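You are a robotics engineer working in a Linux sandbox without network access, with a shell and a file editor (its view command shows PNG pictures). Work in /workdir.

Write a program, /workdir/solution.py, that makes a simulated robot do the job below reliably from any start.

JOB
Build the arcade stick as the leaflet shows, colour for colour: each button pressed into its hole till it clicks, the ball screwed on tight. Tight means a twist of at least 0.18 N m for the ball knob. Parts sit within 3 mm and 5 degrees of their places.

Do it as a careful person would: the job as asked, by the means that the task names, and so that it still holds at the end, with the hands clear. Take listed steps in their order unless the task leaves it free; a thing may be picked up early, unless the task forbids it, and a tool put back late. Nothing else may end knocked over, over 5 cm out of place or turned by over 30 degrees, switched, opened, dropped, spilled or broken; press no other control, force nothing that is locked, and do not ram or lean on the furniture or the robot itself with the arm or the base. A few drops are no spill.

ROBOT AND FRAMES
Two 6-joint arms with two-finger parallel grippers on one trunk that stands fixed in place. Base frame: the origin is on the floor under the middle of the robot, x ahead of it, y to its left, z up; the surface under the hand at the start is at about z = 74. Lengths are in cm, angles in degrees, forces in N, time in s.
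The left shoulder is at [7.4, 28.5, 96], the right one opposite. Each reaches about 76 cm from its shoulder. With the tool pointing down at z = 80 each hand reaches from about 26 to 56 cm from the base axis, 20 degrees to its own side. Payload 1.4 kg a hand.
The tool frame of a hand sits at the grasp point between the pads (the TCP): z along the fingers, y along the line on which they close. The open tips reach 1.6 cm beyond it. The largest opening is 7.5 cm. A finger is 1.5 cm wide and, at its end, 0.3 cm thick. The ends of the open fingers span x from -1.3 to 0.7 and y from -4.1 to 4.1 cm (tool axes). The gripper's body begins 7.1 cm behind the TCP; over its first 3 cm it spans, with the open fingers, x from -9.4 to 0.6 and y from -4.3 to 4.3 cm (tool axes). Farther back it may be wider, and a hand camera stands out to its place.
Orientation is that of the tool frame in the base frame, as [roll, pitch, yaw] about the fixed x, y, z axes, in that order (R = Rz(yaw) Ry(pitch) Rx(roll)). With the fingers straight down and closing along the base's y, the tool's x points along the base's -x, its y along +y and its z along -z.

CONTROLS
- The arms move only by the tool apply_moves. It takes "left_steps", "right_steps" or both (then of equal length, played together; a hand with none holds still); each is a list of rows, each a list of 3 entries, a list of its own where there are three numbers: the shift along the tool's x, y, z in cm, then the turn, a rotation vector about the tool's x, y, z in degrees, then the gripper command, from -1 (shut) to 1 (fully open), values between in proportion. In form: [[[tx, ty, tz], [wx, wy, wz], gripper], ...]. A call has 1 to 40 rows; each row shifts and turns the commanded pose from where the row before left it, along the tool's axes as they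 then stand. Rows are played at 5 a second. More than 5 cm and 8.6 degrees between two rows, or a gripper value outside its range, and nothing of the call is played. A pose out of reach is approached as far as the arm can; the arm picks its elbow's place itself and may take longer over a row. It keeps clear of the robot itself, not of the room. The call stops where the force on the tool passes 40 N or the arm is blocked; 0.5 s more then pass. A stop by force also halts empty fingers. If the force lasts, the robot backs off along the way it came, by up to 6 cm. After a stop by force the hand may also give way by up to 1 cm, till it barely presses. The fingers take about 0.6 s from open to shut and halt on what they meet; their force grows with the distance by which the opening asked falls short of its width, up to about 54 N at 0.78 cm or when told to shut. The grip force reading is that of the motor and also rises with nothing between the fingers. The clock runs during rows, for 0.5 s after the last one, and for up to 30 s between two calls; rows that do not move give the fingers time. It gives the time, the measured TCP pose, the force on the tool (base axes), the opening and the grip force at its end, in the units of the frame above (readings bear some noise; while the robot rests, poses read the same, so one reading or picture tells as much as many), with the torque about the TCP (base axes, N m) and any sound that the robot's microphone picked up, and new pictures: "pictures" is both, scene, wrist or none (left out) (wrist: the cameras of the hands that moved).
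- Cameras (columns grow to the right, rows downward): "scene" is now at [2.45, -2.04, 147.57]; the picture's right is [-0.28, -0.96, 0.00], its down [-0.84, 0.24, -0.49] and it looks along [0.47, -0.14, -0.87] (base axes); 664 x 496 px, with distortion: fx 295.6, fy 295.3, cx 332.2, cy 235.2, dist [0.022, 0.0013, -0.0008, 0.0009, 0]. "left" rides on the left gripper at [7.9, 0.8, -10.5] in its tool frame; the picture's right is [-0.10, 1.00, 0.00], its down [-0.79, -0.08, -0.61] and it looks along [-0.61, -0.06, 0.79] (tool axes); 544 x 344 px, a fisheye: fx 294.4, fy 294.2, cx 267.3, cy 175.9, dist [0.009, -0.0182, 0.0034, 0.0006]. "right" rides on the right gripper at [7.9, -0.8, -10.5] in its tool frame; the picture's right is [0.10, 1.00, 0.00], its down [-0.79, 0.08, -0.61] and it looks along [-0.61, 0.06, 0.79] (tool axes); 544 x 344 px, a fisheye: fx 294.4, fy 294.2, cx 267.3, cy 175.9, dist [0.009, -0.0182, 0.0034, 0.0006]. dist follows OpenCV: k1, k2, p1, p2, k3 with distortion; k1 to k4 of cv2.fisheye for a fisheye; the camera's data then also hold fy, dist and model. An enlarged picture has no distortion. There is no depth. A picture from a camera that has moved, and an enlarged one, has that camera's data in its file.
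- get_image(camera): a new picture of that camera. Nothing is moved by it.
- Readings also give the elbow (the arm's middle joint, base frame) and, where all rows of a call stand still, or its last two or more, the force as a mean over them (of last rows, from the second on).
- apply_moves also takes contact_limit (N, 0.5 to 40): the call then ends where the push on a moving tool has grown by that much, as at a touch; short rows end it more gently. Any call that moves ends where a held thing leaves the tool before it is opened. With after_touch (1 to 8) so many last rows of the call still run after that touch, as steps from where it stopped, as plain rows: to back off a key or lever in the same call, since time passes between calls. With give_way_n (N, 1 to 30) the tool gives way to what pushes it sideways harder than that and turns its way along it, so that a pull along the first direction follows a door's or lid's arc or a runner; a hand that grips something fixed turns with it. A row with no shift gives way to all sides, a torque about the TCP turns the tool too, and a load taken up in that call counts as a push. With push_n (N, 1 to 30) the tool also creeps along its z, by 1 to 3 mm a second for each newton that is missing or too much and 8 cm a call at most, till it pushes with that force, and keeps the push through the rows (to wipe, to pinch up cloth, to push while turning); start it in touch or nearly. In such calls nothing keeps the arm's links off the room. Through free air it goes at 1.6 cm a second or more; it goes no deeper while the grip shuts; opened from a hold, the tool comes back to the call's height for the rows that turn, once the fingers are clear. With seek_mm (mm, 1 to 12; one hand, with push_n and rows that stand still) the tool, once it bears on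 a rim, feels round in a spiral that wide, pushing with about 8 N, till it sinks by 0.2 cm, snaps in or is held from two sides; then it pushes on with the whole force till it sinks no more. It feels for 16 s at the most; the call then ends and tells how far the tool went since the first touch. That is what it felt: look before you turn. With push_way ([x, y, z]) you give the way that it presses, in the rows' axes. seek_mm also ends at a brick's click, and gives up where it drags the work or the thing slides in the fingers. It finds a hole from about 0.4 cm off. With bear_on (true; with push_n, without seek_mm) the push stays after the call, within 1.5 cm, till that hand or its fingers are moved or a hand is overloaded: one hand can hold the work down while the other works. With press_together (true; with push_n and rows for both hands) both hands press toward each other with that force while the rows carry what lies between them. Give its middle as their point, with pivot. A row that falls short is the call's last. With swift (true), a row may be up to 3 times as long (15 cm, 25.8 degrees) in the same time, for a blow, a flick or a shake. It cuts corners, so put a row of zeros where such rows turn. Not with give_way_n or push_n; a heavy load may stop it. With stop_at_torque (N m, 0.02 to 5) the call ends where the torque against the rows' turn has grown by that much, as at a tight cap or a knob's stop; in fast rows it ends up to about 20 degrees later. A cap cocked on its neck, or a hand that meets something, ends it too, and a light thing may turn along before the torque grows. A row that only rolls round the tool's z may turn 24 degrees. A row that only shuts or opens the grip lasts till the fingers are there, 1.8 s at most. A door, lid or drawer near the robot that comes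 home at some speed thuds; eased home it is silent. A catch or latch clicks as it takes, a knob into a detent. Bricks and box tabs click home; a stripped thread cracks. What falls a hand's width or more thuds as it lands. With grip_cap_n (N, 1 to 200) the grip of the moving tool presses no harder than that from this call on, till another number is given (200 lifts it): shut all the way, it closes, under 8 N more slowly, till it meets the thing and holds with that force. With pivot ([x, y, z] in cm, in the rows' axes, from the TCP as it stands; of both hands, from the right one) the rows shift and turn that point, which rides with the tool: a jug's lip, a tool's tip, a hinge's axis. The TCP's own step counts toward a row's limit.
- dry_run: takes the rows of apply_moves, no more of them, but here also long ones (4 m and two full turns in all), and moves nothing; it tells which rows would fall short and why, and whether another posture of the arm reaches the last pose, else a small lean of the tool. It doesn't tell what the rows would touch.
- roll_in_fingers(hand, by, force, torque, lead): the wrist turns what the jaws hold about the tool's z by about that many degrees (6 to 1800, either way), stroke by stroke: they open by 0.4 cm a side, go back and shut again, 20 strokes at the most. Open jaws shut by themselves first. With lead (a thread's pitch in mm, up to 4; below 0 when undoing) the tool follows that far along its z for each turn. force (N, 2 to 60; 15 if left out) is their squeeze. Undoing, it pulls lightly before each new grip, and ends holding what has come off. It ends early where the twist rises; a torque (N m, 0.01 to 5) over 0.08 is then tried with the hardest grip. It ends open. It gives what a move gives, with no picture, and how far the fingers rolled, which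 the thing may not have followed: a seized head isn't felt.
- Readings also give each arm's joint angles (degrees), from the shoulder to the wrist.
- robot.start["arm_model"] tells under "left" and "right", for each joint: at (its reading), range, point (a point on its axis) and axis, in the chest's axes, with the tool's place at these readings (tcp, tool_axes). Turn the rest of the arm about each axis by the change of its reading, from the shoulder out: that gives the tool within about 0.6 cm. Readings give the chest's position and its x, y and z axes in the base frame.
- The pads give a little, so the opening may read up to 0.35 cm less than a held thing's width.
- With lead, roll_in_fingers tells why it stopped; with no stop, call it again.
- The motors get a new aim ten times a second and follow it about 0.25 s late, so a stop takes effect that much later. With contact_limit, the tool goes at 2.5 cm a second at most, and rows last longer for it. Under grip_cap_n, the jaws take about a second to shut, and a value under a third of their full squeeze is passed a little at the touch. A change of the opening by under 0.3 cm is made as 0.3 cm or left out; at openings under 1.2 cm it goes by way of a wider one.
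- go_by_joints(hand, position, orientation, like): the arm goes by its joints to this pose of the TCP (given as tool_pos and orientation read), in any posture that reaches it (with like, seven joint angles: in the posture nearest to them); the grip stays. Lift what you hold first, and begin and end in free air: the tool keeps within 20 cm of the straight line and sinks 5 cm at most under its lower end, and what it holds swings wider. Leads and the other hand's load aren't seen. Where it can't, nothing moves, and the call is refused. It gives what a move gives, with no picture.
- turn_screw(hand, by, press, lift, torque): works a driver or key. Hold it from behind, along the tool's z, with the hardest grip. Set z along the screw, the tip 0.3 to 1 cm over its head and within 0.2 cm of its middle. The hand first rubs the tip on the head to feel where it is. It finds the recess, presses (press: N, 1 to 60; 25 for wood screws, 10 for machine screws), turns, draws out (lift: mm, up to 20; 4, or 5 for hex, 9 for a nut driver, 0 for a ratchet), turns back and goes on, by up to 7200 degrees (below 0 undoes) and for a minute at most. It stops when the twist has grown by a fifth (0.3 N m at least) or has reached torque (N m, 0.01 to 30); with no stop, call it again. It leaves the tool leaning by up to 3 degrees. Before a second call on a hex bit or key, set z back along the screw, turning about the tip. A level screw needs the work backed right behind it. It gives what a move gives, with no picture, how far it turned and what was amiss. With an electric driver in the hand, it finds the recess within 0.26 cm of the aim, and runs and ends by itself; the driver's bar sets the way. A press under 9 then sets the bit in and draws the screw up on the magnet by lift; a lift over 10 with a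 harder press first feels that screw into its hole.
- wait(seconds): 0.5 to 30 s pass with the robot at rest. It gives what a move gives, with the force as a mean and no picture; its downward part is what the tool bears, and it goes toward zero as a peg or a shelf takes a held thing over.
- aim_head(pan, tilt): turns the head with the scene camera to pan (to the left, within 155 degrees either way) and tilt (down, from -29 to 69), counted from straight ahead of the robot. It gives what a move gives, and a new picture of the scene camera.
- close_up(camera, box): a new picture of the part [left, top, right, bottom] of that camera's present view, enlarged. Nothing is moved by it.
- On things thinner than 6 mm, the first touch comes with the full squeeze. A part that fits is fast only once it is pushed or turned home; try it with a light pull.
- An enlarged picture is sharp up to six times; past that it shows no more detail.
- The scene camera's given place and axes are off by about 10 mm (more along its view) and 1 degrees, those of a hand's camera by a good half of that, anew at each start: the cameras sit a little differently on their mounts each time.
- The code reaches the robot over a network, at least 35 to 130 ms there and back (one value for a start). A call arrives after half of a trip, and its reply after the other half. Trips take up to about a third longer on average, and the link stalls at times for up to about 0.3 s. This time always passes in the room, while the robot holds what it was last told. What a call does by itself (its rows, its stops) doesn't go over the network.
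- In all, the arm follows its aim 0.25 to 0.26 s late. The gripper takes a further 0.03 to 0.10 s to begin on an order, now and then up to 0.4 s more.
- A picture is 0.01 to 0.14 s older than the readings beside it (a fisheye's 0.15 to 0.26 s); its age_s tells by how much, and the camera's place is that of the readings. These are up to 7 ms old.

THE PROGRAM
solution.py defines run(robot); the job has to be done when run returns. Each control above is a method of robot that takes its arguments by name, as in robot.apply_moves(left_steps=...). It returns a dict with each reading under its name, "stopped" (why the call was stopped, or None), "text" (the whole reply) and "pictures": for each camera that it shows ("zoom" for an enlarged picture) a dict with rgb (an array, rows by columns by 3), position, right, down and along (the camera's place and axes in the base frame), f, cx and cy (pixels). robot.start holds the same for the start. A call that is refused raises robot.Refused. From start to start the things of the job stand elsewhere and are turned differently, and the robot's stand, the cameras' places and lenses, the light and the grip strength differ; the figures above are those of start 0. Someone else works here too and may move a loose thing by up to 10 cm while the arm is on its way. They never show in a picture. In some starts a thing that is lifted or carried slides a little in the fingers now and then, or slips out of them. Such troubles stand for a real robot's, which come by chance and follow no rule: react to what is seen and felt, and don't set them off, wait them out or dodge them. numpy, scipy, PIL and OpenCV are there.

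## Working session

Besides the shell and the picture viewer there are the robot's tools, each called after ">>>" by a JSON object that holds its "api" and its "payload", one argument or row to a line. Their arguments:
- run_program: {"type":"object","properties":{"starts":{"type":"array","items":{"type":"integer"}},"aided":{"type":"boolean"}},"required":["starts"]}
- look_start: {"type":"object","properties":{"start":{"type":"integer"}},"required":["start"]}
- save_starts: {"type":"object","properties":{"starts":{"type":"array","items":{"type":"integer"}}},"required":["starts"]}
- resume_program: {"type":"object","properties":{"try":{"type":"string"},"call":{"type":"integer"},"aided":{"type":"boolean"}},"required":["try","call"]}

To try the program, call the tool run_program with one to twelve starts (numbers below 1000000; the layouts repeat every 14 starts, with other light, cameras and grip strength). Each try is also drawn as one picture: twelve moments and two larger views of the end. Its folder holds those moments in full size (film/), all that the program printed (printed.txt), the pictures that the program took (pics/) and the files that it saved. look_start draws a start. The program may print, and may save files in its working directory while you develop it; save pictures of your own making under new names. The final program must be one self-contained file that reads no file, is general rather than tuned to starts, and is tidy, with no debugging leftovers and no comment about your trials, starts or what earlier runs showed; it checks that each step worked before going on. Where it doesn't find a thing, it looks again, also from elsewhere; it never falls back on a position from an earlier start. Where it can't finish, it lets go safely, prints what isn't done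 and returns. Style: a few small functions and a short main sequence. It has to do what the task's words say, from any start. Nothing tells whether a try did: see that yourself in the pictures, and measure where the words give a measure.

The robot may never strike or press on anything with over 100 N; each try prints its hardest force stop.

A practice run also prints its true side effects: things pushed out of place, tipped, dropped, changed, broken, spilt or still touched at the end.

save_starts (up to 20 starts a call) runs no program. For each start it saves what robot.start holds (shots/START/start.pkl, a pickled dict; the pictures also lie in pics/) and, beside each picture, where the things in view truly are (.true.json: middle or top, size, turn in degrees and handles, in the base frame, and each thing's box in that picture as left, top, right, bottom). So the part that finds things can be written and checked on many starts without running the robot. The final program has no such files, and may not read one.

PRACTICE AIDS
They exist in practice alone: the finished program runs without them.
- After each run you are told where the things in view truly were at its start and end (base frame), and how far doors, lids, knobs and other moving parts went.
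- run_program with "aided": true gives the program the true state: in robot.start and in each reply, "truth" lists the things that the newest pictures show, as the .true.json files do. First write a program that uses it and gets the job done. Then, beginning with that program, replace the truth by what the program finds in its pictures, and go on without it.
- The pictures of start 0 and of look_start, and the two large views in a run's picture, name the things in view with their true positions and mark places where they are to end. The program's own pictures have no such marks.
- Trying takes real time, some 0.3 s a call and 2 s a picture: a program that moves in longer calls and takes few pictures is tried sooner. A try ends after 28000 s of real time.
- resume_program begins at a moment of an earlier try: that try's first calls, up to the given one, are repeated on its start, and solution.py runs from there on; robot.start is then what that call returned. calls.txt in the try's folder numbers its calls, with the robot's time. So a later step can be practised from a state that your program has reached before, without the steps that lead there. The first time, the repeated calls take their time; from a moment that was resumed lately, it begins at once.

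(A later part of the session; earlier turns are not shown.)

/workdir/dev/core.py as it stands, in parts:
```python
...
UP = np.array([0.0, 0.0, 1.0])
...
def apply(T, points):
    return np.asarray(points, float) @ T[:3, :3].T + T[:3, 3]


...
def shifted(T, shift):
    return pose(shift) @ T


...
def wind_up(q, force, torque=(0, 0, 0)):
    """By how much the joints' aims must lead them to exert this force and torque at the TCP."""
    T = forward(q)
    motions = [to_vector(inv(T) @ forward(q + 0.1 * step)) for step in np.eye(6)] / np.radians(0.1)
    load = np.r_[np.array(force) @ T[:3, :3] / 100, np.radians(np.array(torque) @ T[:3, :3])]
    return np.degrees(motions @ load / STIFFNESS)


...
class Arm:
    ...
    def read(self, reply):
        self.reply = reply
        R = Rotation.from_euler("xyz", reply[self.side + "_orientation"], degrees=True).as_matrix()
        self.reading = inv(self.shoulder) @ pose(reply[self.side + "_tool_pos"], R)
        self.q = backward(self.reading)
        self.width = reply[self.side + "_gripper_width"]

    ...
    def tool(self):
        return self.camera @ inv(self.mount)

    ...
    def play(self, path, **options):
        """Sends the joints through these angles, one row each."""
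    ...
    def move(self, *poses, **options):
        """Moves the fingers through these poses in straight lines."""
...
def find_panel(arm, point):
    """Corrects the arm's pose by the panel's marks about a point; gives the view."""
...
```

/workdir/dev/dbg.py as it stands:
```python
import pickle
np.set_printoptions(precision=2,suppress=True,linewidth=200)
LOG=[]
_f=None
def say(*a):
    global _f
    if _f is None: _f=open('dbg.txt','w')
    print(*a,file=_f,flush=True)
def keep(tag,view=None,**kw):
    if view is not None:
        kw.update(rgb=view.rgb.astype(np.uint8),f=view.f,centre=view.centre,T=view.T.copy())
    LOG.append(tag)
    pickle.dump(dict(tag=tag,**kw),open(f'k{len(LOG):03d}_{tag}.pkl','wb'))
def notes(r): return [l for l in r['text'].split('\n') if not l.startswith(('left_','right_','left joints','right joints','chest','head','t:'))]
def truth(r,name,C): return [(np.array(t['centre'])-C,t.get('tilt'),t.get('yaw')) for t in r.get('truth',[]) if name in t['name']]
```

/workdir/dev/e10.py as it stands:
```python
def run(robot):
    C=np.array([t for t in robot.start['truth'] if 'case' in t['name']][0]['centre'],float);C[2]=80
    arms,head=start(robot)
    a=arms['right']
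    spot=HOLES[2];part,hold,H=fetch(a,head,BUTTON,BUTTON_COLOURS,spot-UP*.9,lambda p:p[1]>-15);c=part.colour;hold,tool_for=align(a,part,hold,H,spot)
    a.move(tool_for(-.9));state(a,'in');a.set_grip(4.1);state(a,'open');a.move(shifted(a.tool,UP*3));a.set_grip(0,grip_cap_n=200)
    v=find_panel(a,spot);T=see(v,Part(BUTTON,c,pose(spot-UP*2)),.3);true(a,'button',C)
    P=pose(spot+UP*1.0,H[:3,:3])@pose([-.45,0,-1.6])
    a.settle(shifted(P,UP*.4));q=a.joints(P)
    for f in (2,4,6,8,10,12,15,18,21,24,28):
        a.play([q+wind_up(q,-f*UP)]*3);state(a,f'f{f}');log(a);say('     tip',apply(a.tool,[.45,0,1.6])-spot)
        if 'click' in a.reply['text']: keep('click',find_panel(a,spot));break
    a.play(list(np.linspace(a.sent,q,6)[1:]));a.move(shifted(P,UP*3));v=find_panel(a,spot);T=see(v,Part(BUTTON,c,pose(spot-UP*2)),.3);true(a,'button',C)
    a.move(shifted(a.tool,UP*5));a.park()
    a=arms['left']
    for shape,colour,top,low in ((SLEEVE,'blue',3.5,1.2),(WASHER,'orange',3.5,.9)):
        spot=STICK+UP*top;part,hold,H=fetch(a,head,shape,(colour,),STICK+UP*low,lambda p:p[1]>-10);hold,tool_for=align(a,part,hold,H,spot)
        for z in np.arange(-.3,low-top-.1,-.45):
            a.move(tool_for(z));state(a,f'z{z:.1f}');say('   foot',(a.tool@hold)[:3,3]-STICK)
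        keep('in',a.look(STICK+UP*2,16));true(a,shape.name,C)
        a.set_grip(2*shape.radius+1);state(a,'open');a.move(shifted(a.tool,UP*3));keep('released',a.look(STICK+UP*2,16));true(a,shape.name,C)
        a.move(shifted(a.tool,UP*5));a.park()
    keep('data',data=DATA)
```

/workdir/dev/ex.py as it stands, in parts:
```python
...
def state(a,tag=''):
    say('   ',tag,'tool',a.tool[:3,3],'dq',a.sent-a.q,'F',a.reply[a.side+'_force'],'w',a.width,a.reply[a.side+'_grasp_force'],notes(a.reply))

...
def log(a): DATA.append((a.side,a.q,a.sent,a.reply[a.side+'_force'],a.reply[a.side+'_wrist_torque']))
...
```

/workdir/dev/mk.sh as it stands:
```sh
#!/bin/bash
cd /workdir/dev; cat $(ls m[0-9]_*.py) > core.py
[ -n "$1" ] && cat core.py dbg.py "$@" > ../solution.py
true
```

View /workdir/runs/011_start11/film.png

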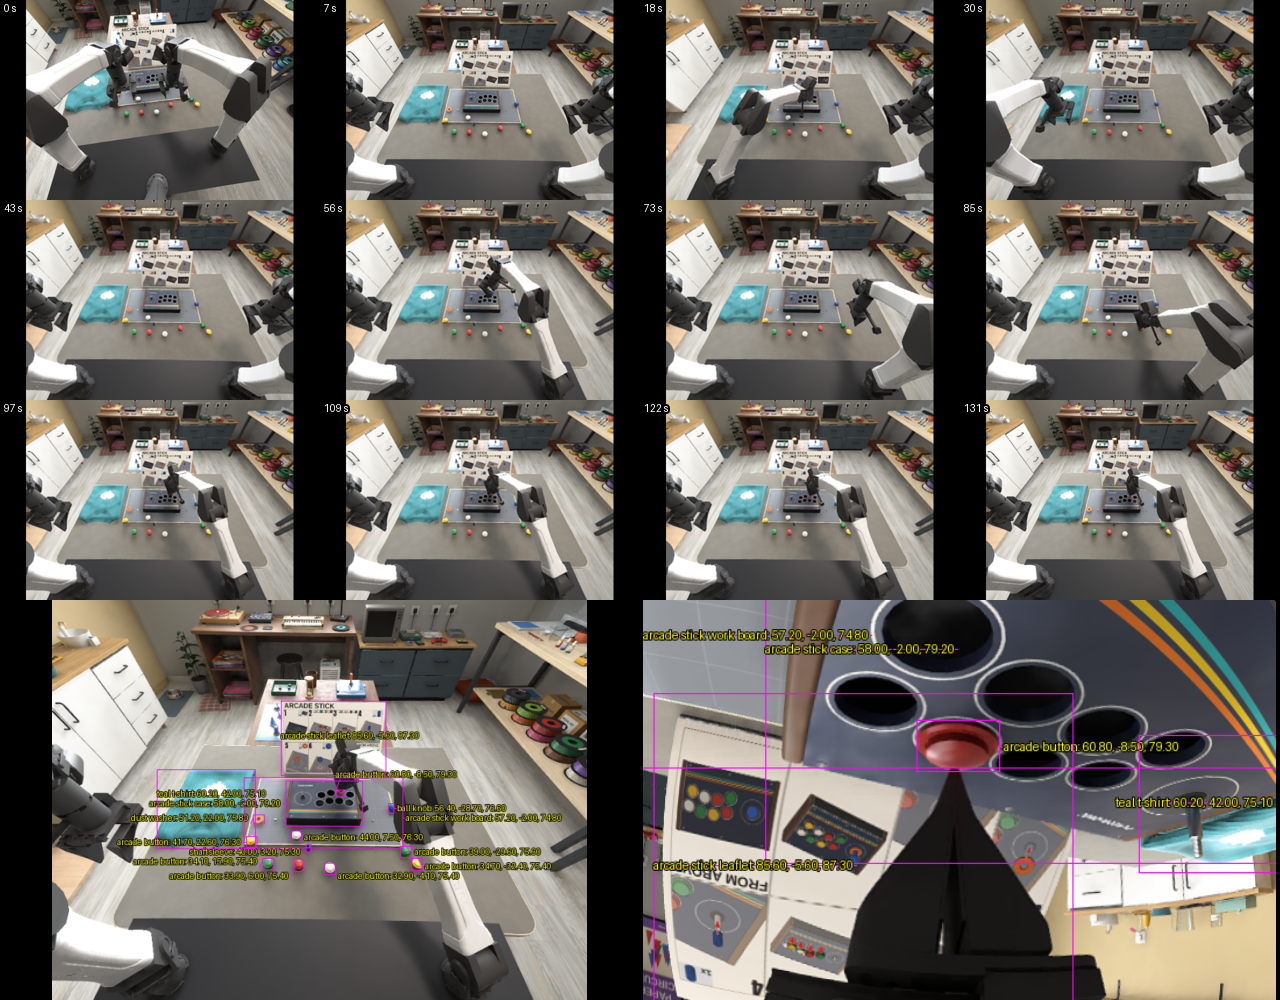

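```bash
cd /workdir/dev; cat >> dbg.py <<'E'
class Spy:
    def __init__(s,r): s.r=r;s.start=r.start;s.Refused=r.Refused;s.n=0;s.keys=set()
    def __getattr__(s,name):
        def f(**kw):
            r=getattr(s.r,name)(**kw);s.n+=1
            if name!='close_up':
                n=[l for l in notes(r) if not l.startswith('stops so far')]
                if n and name not in('get_image','aim_head'): say('   !!',s.n,name,n)
            k=set(r)-s.keys
            if k and s.n>3: say('   keys',k)
            s.keys|=k
            return r
        return f
E
python3 - <<'E'
s=open('e10.py').read()
s=s.replace("def run(robot):\n","def run(robot):\n    robot=Spy(robot)\n")
i=s.index('    for f in (2,4');j=s.index(';v=find_panel(a,spot);T=see',i+400)
s=s[:i]+'''    for f in (3,8,13,18):
        a.play(list(np.linspace(a.sent,q+wind_up(q,-f*UP),4)[1:])+[q+wind_up(q,-f*UP)]*2);state(a,f'f{f}');log(a)
    a.play(list(np.linspace(a.sent,q,8)[1:]));state(a,'back')
    for f in (15,22,30):
        a.play([a.sent]*30,push_n=f,push_way=(a.tool[:3,:3].T@-UP).tolist());state(a,f'push{f}');say(apply(a.tool,[.45,0,1.6])-spot)
        a.sent=a.q.copy()
    a.move(shifted(P,UP*3))'''+s[j:]
open('e10.py','w').write(s)
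E
sed -i 's/,a.reply\[a.side+._grasp_force.\],notes(a.reply))/,a.reply[a.side+"_grasp_force"])/' ex.py
./mk.sh ex.py e10.py; sed -n 12,22p e10.py | cut -c1-200
```

```text
        if 'click' in a.reply['text']: keep('click',find_panel(a,spot));break
    a.play(list(np.linspace(a.sent,q,6)[1:]));a.move(shifted(P,UP*3));v=find_panel(a,spot);T=see(v,Part(BUTTON,c,pose(spot-UP*2)),.3);true(a,'button',C)
    a.move(shifted(a.tool,UP*5));a.park()
    a=arms['left']
    for shape,colour,top,low in ((SLEEVE,'blue',3.5,1.2),(WASHER,'orange',3.5,.9)):
        spot=STICK+UP*top;part,hold,H=fetch(a,head,shape,(colour,),STICK+UP*low,lambda p:p[1]>-10);hold,tool_for=align(a,part,hold,H,spot)
        for z in np.arange(-.3,low-top-.1,-.45):
            a.move(tool_for(z));state(a,f'z{z:.1f}');say('   foot',(a.tool@hold)[:3,3]-STICK)
        keep('in',a.look(STICK+UP*2,16));true(a,shape.name,C)
        a.set_grip(2*shape.radius+1);state(a,'open');a.move(shifted(a.tool,UP*3));keep('released',a.look(STICK+UP*2,16));true(a,shape.name,C)
        a.move(shifted(a.tool,UP*5));a.park()Traceback (most recent call last):
  File "<stdin>", line 3, in <module>
ValueError: substring not found
```

>>> {"api": "run_program", "payload": {
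  "starts": [11],
  "aided": true
}}

```text
start 11: the program crashed; ended at 130 s after 122 calls; force stops 0; side effects: arcade button0 is still touched; picture: runs/012_start11/film.png
truly, at the start (base frame, cm): arcade stick case middle [58.0, -2.0, 79.2], turned -90.0 degrees; shaft sleeve middle [40.0, 3.2, 75.3], turned 107.0 degrees; dust washer middle [51.2, 22.0, 75.8], turned -90.0 degrees; arcade button middle [37.1, -14.6, 75.4], turned 130.0 degrees; arcade button middle [41.7, 22.6, 76.3], turned -2.0 degrees; arcade button middle [34.1, 15.9, 75.4], turned -65.0 degrees; arcade button middle [44.0, 7.5, 76.3], turned -90.0 degrees; arcade button middle [39.0, -29.6, 75.6], turned 20.0 degrees; arcade button middle [33.9, 6.0, 75.4], turned -158.0 degrees; arcade button middle [32.9, -4.1, 75.4], turned 171.0 degrees; arcade button middle [34.7, -32.4, 75.4], turned 40.0 degrees; ball knob middle [56.4, -28.7, 76.6], turned 39.0 degrees; arcade stick work board middle [57.2, -2.0, 74.8], turned -90.0 degrees
truly, at the end (base frame, cm): arcade stick case middle [58.0, -2.0, 79.2], turned -90.0 degrees; shaft sleeve middle [40.0, 3.2, 75.3], turned 107.0 degrees; dust washer middle [51.2, 22.0, 75.8], turned -90.0 degrees; arcade button middle [60.6, -8.5, 80.7], turned 117.0 degrees; arcade button middle [41.7, 22.6, 76.3], turned -2.0 degrees; arcade button middle [34.1, 15.9, 75.4], turned -65.0 degrees; arcade button middle [44.0, 7.5, 76.3], turned -90.0 degrees; arcade button middle [39.0, -29.6, 75.6], turned 20.0 degrees; arcade button middle [33.9, 6.0, 75.4], turned -158.0 degrees; arcade button middle [32.9, -4.1, 75.4], turned 171.0 degrees; arcade button middle [34.7, -32.4, 75.4], turned 40.0 degrees; ball knob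 middle [56.4, -28.7, 76.6], turned 39.0 degrees; arcade stick work board middle [57.2, -2.0, 74.8], turned -90.0 degrees; arcade stick leaflet middle [85.6, -5.6, 87.3], turned -90.0 degrees; teal t-shirt middle [60.2, 42.0, 75.1], its own corners (two of the hem, then the upper outer ends) [[44.5, 37.4, 74.9], [44.5, 46.6, 75.0], [54.7, 52.0, 75.0], [54.7, 31.9, 75.0]], the middle of its top edge [41.9, 42.0, 74.2], 28% lying open
Traceback (most recent call last):
  File "solution.py", line 939, in run
    a.play([q+wind_up(q,-f*UP)]*3);state(a,f'f{f}');log(a);say('     tip',apply(a.tool,[.45,0,1.6])-spot)
    ~~~~~~^^^^^^^^^^^^^^^^^^^^^^^^
  File "solution.py", line 381, in play
    self.read(self.robot.apply_moves(**{self.side + "_steps": rows}, **options))
              ~~~~~~~~~~~~~~~~~~~~~~^^^^^^^^^^^^^^^^^^^^^^^^^^^^^^^^^^^^^^^^^^^
Refused: row 1 steps farther than a row can; nothing moved
```

```bash
cd /workdir/dev; grep -v '^cal' ../runs/012_start11/dbg.txt | cut -c1-300; ls ../runs/012_start11/ | tr '\n' ' '
```

```text
tips 0.2647058823529412 [ 0.04 -1.56 -0.2  -0.86 -0.06  0.06]
tips 1.0 [-0.35 -0.07  0.22  0.24  0.04  0.16]
tips 1.0 [ 0.29 -0.06 -0.56 -0.61  0.02  0.15]
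lean 32 22.5 22.5 0.4290897596525109 1.2397301717877414
  see red button 0.79 0.91 [-0.23  0.05 -0.05] [0. 0. 1.]
  see red button 0.74 0.76 [0.01 0.01 0.01] [ 0. -0.  1.]
    grip tool [-21.11 -12.51  -3.  ] dq [-0.19 -0.29 -0.11  0.02  0.12 -0.16] F [-2.1, 0.3, -0.1] w 3.21 20.4
  panel 363 [-0.05  0.16 -0.13] [-0.04  0.09  0.08]
  see red button 0.64 0.83 [-0.29 -0.11 -0.07] [ 0.01 -0.    1.  ]
  panel 355 [-0.01  0.1   0.05] [0.11 0.08 0.06]
    in tool [ 2.9  -6.5   2.84] dq [-0.01  1.24  0.01 -0.25 -0.18  0.09] F [-5.7, -2.2, 1.6] w 3.21 21.6
    open tool [ 2.75 -6.51  2.23] dq [-0.04  0.63 -0.01 -0.22 -0.23  0.14] F [-5.4, -2.6, 0.5] w 4.11 0.0
  panel 344 [ 0.02 -0.07 -0.09] [-0.02  0.07 -0.02]
  see red button 0.23 0.76 [-0.2   0.19  0.43] [ 0.04 -0.01  1.  ]
   true [(array([ 2.5, -6.5,  0.7]), 27, 118.0)]
    f2 tool [ 2.92 -6.46  3.64] dq [-0.04  1.5   0.94  1.6   0.01  0.03] F [-4.0, -1.5, 3.1] w 0.0 31.9
     tip [0.59 0.23 2.06]
    f4 tool [ 2.94 -6.5   3.6 ] dq [-0.01  2.28  1.39  2.7  -0.05 -0.06] F [4.3, 2.1, 6.8] w 0.0 32.1
     tip [0.61 0.19 2.02]
    f6 tool [ 2.92 -6.53  3.53] dq [-0.    3.02  1.87  3.71 -0.1   0.  ] F [2.4, 0.6, 7.8] w 0.0 31.8
     tip [0.59 0.16 1.94]
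    f8 tool [ 2.89 -6.47  3.46] dq [-0.11  3.7   2.48  4.65 -0.04 -0.11] F [2.8, 0.7, 9.9] w 0.0 32.1
     tip [0.56 0.22 1.87]
    f10 tool [ 2.88 -6.55  3.39] dq [-0.03  4.68  2.44  6.14 -0.17 -0.07] F [3.2, 1.0, 11.7] w 0.0 32.1
     tip [0.56 0.14 1.81]
    f12 tool [ 2.8  -6.63  3.31] dq [ 0.03  5.42  2.98  6.88 -0.3  -0.06] F [-4.7, -2.6, 11.0] w 0.0 32.3
     tip [0.47 0.05 1.72]
    f15 tool [ 2.71 -6.6   3.19] dq [-0.09  6.57  3.64  8.36 -0.24 -0.12] F [2.3, 0.7, 15.4] w 0.0 31.9
     tip [0.38 0.08 1.6 ]
    f18 tool [ 3.39 -6.35  3.82] dq [0. 0. 0. 0. 0. 0.] F [0.2, -0.6, 1.3] w 0.0 32.0
     tip [1.1  0.35 2.25]
calls.txt dbg.txt film film.png k001_see.pkl k002_see.pkl k003_see.pkl k004_see.pkl pics printed.txt solution.py 
```

```bash
cd /workdir/dev; wc -l *.py; cat mk.sh; cat m1_geom.py m2_view.py
```

```text
    52 ba.py
   848 core.py
    28 dbg.py
    23 e10.py
    19 e8.py
    51 e9.py
    52 ex.py
    31 exp1.py
    61 fitcal.py
    20 fitcal2.py
    24 fitprof.py
    35 fitprof2.py
     9 fitprof3.py
    16 fric.py
    40 ik.py
    19 kin.py
    11 kv.py
    50 lib0.py
    28 lib1.py
    81 m1_geom.py
   179 m2_view.py
   179 m3_arm.py
   167 m4_shape.py
   136 m5_scene.py
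    45 m6_plan.py
    61 m7_hand.py
    13 mont.py
    23 prof.py
    30 sc1.py
    27 sc2.py
    10 t1.py
    15 t2.py
    14 t3.py
    34 tips.py
    18 tips2.py
    15 tips3.py
    15 tips4.py
   138 trk.py
    20 vis0.py
  2637 total
#!/bin/bash
cd /workdir/dev; cat $(ls m[0-9]_*.py) > core.py
[ -n "$1" ] && cat core.py dbg.py "$@" > ../solution.py
true
"""Builds the arcade stick that the leaflet shows.

All places are in the case's frame: the origin is the middle of its top panel,
x points to its back, y to its left, z up. Lengths are in cm, angles in degrees.
"""
import itertools

import cv2
import numpy as np
from scipy.optimize import least_squares
from scipy.spatial.transform import Rotation

UP = np.array([0.0, 0.0, 1.0])


class Trouble(Exception):
    """A step did not work out."""


# ---------------------------------------------------------------- geometry

def pose(p=(0, 0, 0), R=np.eye(3)):
    T = np.eye(4)
    T[:3, :3], T[:3, 3] = R, p
    return T


def inv(T):
    return pose(-T[:3, :3].T @ T[:3, 3], T[:3, :3].T)


def apply(T, points):
    return np.asarray(points, float) @ T[:3, :3].T + T[:3, 3]


def turn(vector):
    return Rotation.from_rotvec(vector, degrees=True).as_matrix()


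def to_pose(x):
    """The pose for a shift and a rotation vector."""
    return pose(x[:3], turn(x[3:]))


def to_vector(T):
    return np.r_[T[:3, 3], Rotation.from_matrix(T[:3, :3]).as_rotvec(degrees=True)]


def shifted(T, shift):
    return pose(shift) @ T


def unit(v):
    v = np.asarray(v, float)
    return v / (np.linalg.norm(v, axis=-1, keepdims=True) + 1e-12)


def level(heading):
    """The level unit vector with this heading."""
    return np.array([np.cos(np.radians(heading)), np.sin(np.radians(heading)), 0.0])


def heading_of(v):
    return np.degrees(np.arctan2(v[1], v[0]))


def angle(a, b):
    return np.degrees(np.arccos(np.clip(unit(a) @ unit(b), -1, 1)))


def tool_pose(point, heading, lean, depth=0.0):
    """Fingers closing level and leaning toward the heading, the point `depth` beyond the TCP."""
    R = turn(UP * heading) @ turn([0, -lean, 0]) @ np.diag([-1.0, 1.0, -1.0])
    return pose(point - depth * R[:, 2], R)


def soft(r):
    """Residuals reshaped so that far-off ones count for little."""
    return np.sign(r) * np.sqrt(np.log1p(r * r))


# ---------------------------------------------------------------- pictures

def camera_pose(picture):
    axes = np.array([picture[k] for k in ("right", "down", "along")]).T
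    return pose(picture["position"], Rotation.from_matrix(axes).as_matrix())


class View:
    """An enlarged picture. `T` is the camera's place in the case's frame."""

    def __init__(self, picture):
        self.rgb = picture["rgb"].astype(np.float32)
        self.f, self.centre = picture["f"], np.array([picture["cx"], picture["cy"]])
        self.size = np.array(self.rgb.shape[1::-1])
        self.T = camera_pose(picture)

    def flatten(self, local):
        return local[..., :2] / np.maximum(local[..., 2:], 0.5) * self.f + self.centre

    def pixel(self, points, T=None):
        return self.flatten(apply(inv(self.T if T is None else T), points))

    def rays(self, uv):
        uv = np.asarray(uv, float)
        return np.concatenate([(uv - self.centre) / self.f, np.ones(uv.shape[:-1] + (1,))], -1)

    def on_plane(self, uv, z):
        d = self.rays(uv) @ self.T[:3, :3].T
        return self.T[:3, 3] + d * (z - self.T[2, 3]) / np.minimum(d[..., 2:], -1e-6)

    def inside(self, uv, margin=2):
        return ((uv > margin) & (uv < self.size - 1 - margin)).all(-1)


def sample(image, uv):
    """The image's values at these pixels."""
    flat = uv.reshape(-1, 2).astype(np.float32)
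    grid = np.resize(flat, (len(flat) // 1000 + 1, 1000, 2))
    values = cv2.remap(image, grid, None, cv2.INTER_LINEAR, borderMode=cv2.BORDER_REPLICATE)
    return values.reshape((-1,) + image.shape[2:])[:len(flat)].reshape(uv.shape[:-1] + image.shape[2:])


def blur(image, sigma):
    return cv2.GaussianBlur(image, (0, 0), sigma)


def enlarge(robot, camera, lens, local, half_angle):
    """A close-up about a point given in the camera's axes."""
    height, width = lens["rgb"].shape[:2]
    spread = np.arctan2(np.hypot(*local[:2]), local[2])
    radius = spread if lens["model"] == "fisheye" else np.tan(spread)
    middle = unit(local[:2]) * radius * lens["f"] + [lens["cx"], lens["cy"]]
    half = np.radians(half_angle) * lens["f"] * np.array([1, 1 if lens["model"] == "fisheye" else 0.75])
    half = np.minimum(half, [width / 2, height / 2])
    middle = np.clip(middle, half, [width, height] - half)
    box = [int(v) for v in np.r_[middle - half, middle + half]]
    return View(robot.close_up(camera=camera, box=box)["pictures"]["zoom"])


# ---------------------------------------------------------------- the case

HOLES = np.array([(1.6, 0.8, 0), (2.8, -2.85, 0), (2.8, -6.5, 0), (2.0, -10.15, 0),
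                  (-2.3, 1.4, 0), (-1.1, -2.25, 0), (-1.1, -5.9, 0), (-1.9, -9.55, 0)])
STICK = np.array([0.0, 7.8, 0.0])
CASE_HALF = np.array([9.0, 13.5])
STRIPES = ((-5.42, (255, 150, 90)), (-5.96, (255, 235, 90)), (-6.5, (100, 215, 205)))
HOLE_RING, STICK_RING = 1.75, 3.17
TABLE_Z, BOARD_Z = -6.0, -5.1


def panel_colours(points):
    """What the bare top panel looks like at these points, and which of them lie on it."""
    x, y = points[..., 0], points[..., 1]
    colours = np.empty(x.shape + (3,), np.float32)
    colours[:] = (85, 90, 120)
    for middle, colour in STRIPES:
        colours[abs(x - middle) < 0.18] = colour
    colours[abs(y) > 12.3] = (130, 95, 75)
    hole = np.min([np.hypot(x - a, y - b) for a, b, _ in HOLES], 0)
    stick = np.hypot(x - STICK[0], y - STICK[1])
    colours[hole < 1.5], colours[stick < 1.1] = 10, 60
    colours[(abs(hole - HOLE_RING) < 0.06) | (abs(stick - STICK_RING) < 0.06)] = 235
    return colours, (abs(x) < CASE_HALF[0]) & (abs(y) < CASE_HALF[1])


def panel_marks():
    """Points on the white rings (kind 0) and the yellow stripe (kind 1), with their normals."""
    marks = []
    for middle, radius, count in [(h, HOLE_RING, 48) for h in HOLES] + [(STICK, STICK_RING, 80)]:
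        for a in np.arange(count) * 360 / count:
            marks.append((middle + radius * level(a), level(a), 0))
    marks += [((STRIPES[1][0], y, 0), level(0), 1) for y in np.arange(-12, 12, 0.2)]
    return tuple(np.array(column) for column in zip(*marks))


MARKS = panel_marks()


def swing_to_panel(view, span):
    """Turns the view's camera, by up to `span`, to where the panel's colours match best."""
    grid = np.stack(np.meshgrid(np.arange(0, view.size[0], 2.0), np.arange(0, view.size[1], 2.0)), -1)
    colours, mask = panel_colours(view.on_plane(grid, 0))
    sigma = view.f * np.radians(0.6)
    cover = blur(mask.astype(np.float32), sigma / 2)
    colours = blur(colours * mask[..., None], sigma / 2) / np.maximum(cover, 1e-3)[..., None]
    chosen = np.random.default_rng(0).permutation(np.flatnonzero(cover > 0.8))[:1000]
    if len(chosen) < 50:
        return
    rays, colours = view.rays(grid).reshape(-1, 3)[chosen], colours.reshape(-1, 3)[chosen]
    steps = np.arange(-span, span + 0.1, 0.75)
    turns = turn(list(itertools.product(steps, steps, (-5, -2.5, 0, 2.5, 5) if span > 6 else (0,))))
    uv = view.flatten(rays @ turns.transpose(0, 2, 1))
    seen = view.inside(uv).astype(np.float32)[..., None]
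    count = seen.sum(1, keepdims=True) + 1
    a, b = ((c - (c * seen).sum(1, keepdims=True) / count) * seen
            for c in (sample(blur(view.rgb, sigma), uv), colours))
    match = (a * b).sum((1, 2)) / np.sqrt((a * a).sum((1, 2)) * (b * b).sum((1, 2)) + 1)
    view.T = view.T @ pose(R=turns[np.argmax(match * np.sqrt(count.ravel()))].T)


def mark_maps(view):
    """How white and how yellow each pixel is."""
    red, green, blue = np.moveaxis(view.rgb, 2, 0)
    return blur(np.dstack([view.rgb.min(2), np.minimum(red, green) - blue]), 0.8)


def slide_to_panel(view, span):
    """Shifts the view's camera, by up to `span`, to where most marks lie on bright lines."""
    maps = mark_maps(view)
    lines = np.dstack([cv2.morphologyEx(maps[..., k], cv2.MORPH_TOPHAT, np.ones((size, size)))
                       for k, size in enumerate((7, 25))])
    lines = blur(np.clip(lines - 8, 0, 25), 1.5)
    points, _, kinds = (column[::3] for column in MARKS)
    shifts = np.array(list(itertools.product(np.arange(-span, span + 0.01, 0.12), repeat=3)))
    uv = view.pixel(points - shifts[:, None])
    score = (sample(lines, uv)[:, np.arange(len(kinds)), kinds] * view.inside(uv)).sum(1)
    view.T = shifted(view.T, shifts[score.argmax()])


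def find_marks(view, maps, T, reach):
    """Looks across each mark, `reach` pixels either way, for its bright line."""
    points, normals, kinds = MARKS
    each = np.arange(len(points))
    uv = view.pixel(points, T)
    across = unit((view.pixel(points + 0.02 * np.cross(normals, UP), T) - uv)[:, ::-1] * [1, -1])
    scale = abs(((view.pixel(points + 0.02 * normals, T) - uv) * across).sum(1)) / 0.02
    side = (np.maximum(scale * np.where(kinds, 0.27, 0.13), 2.0)[:, None] * across)[:, None]
    steps = np.linspace(-1, 1, 29)
    line = uv[:, None] + reach * steps[:, None] * across[:, None]
    middle, left, right = (sample(maps, line + s)[each, :, kinds] for s in (0, -side, side))
    ridge = middle - np.maximum(left, right)
    best = (ridge * (1 - 0.4 * steps ** 2)).argmax(1)
    found = line[each, best]
    profile = sample(maps, found[:, None] + 1.15 * steps[:, None] * side)[each, :, kinds]
    floor = 0.65 * profile[:, [0, -1]].max(1) + 0.35 * profile.max(1)
    weight = np.maximum(profile - floor[:, None], 0) + 1e-6
    found = found + 1.15 * (weight @ steps / weight.sum(1))[:, None] * side[:, 0]
    good = (ridge[each, best] > 12) & (best % 28 > 0) & view.inside(uv, 4) & (apply(inv(T), points)[:, 2] > 1.5)
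    return points[good], found[good], across[good]


def fit_panel(view, doubt=(1.0, 3.0), reaches=(14, 9, 5, 3, 2.5)):
    """Moves the view's camera till the panel's marks fit; tells how many of them do."""
    maps, x = mark_maps(view), np.zeros(6)
    for reach in reaches:
        points, found, across = find_marks(view, maps, view.T @ to_pose(x), reach)
        if len(points) < 20:
            return 0

        def misses(x):
            return ((view.pixel(points, view.T @ to_pose(x)) - found) * across).sum(1)

        x = least_squares(lambda x: np.r_[soft(misses(x) / (0.08 * reach + 0.1)), x / np.repeat(doubt, 3)],
                          x, max_nfev=12).x
    fitting = int((abs(misses(x)) < 0.7).sum())
    view.T = view.T @ to_pose(x)
    return fitting
```

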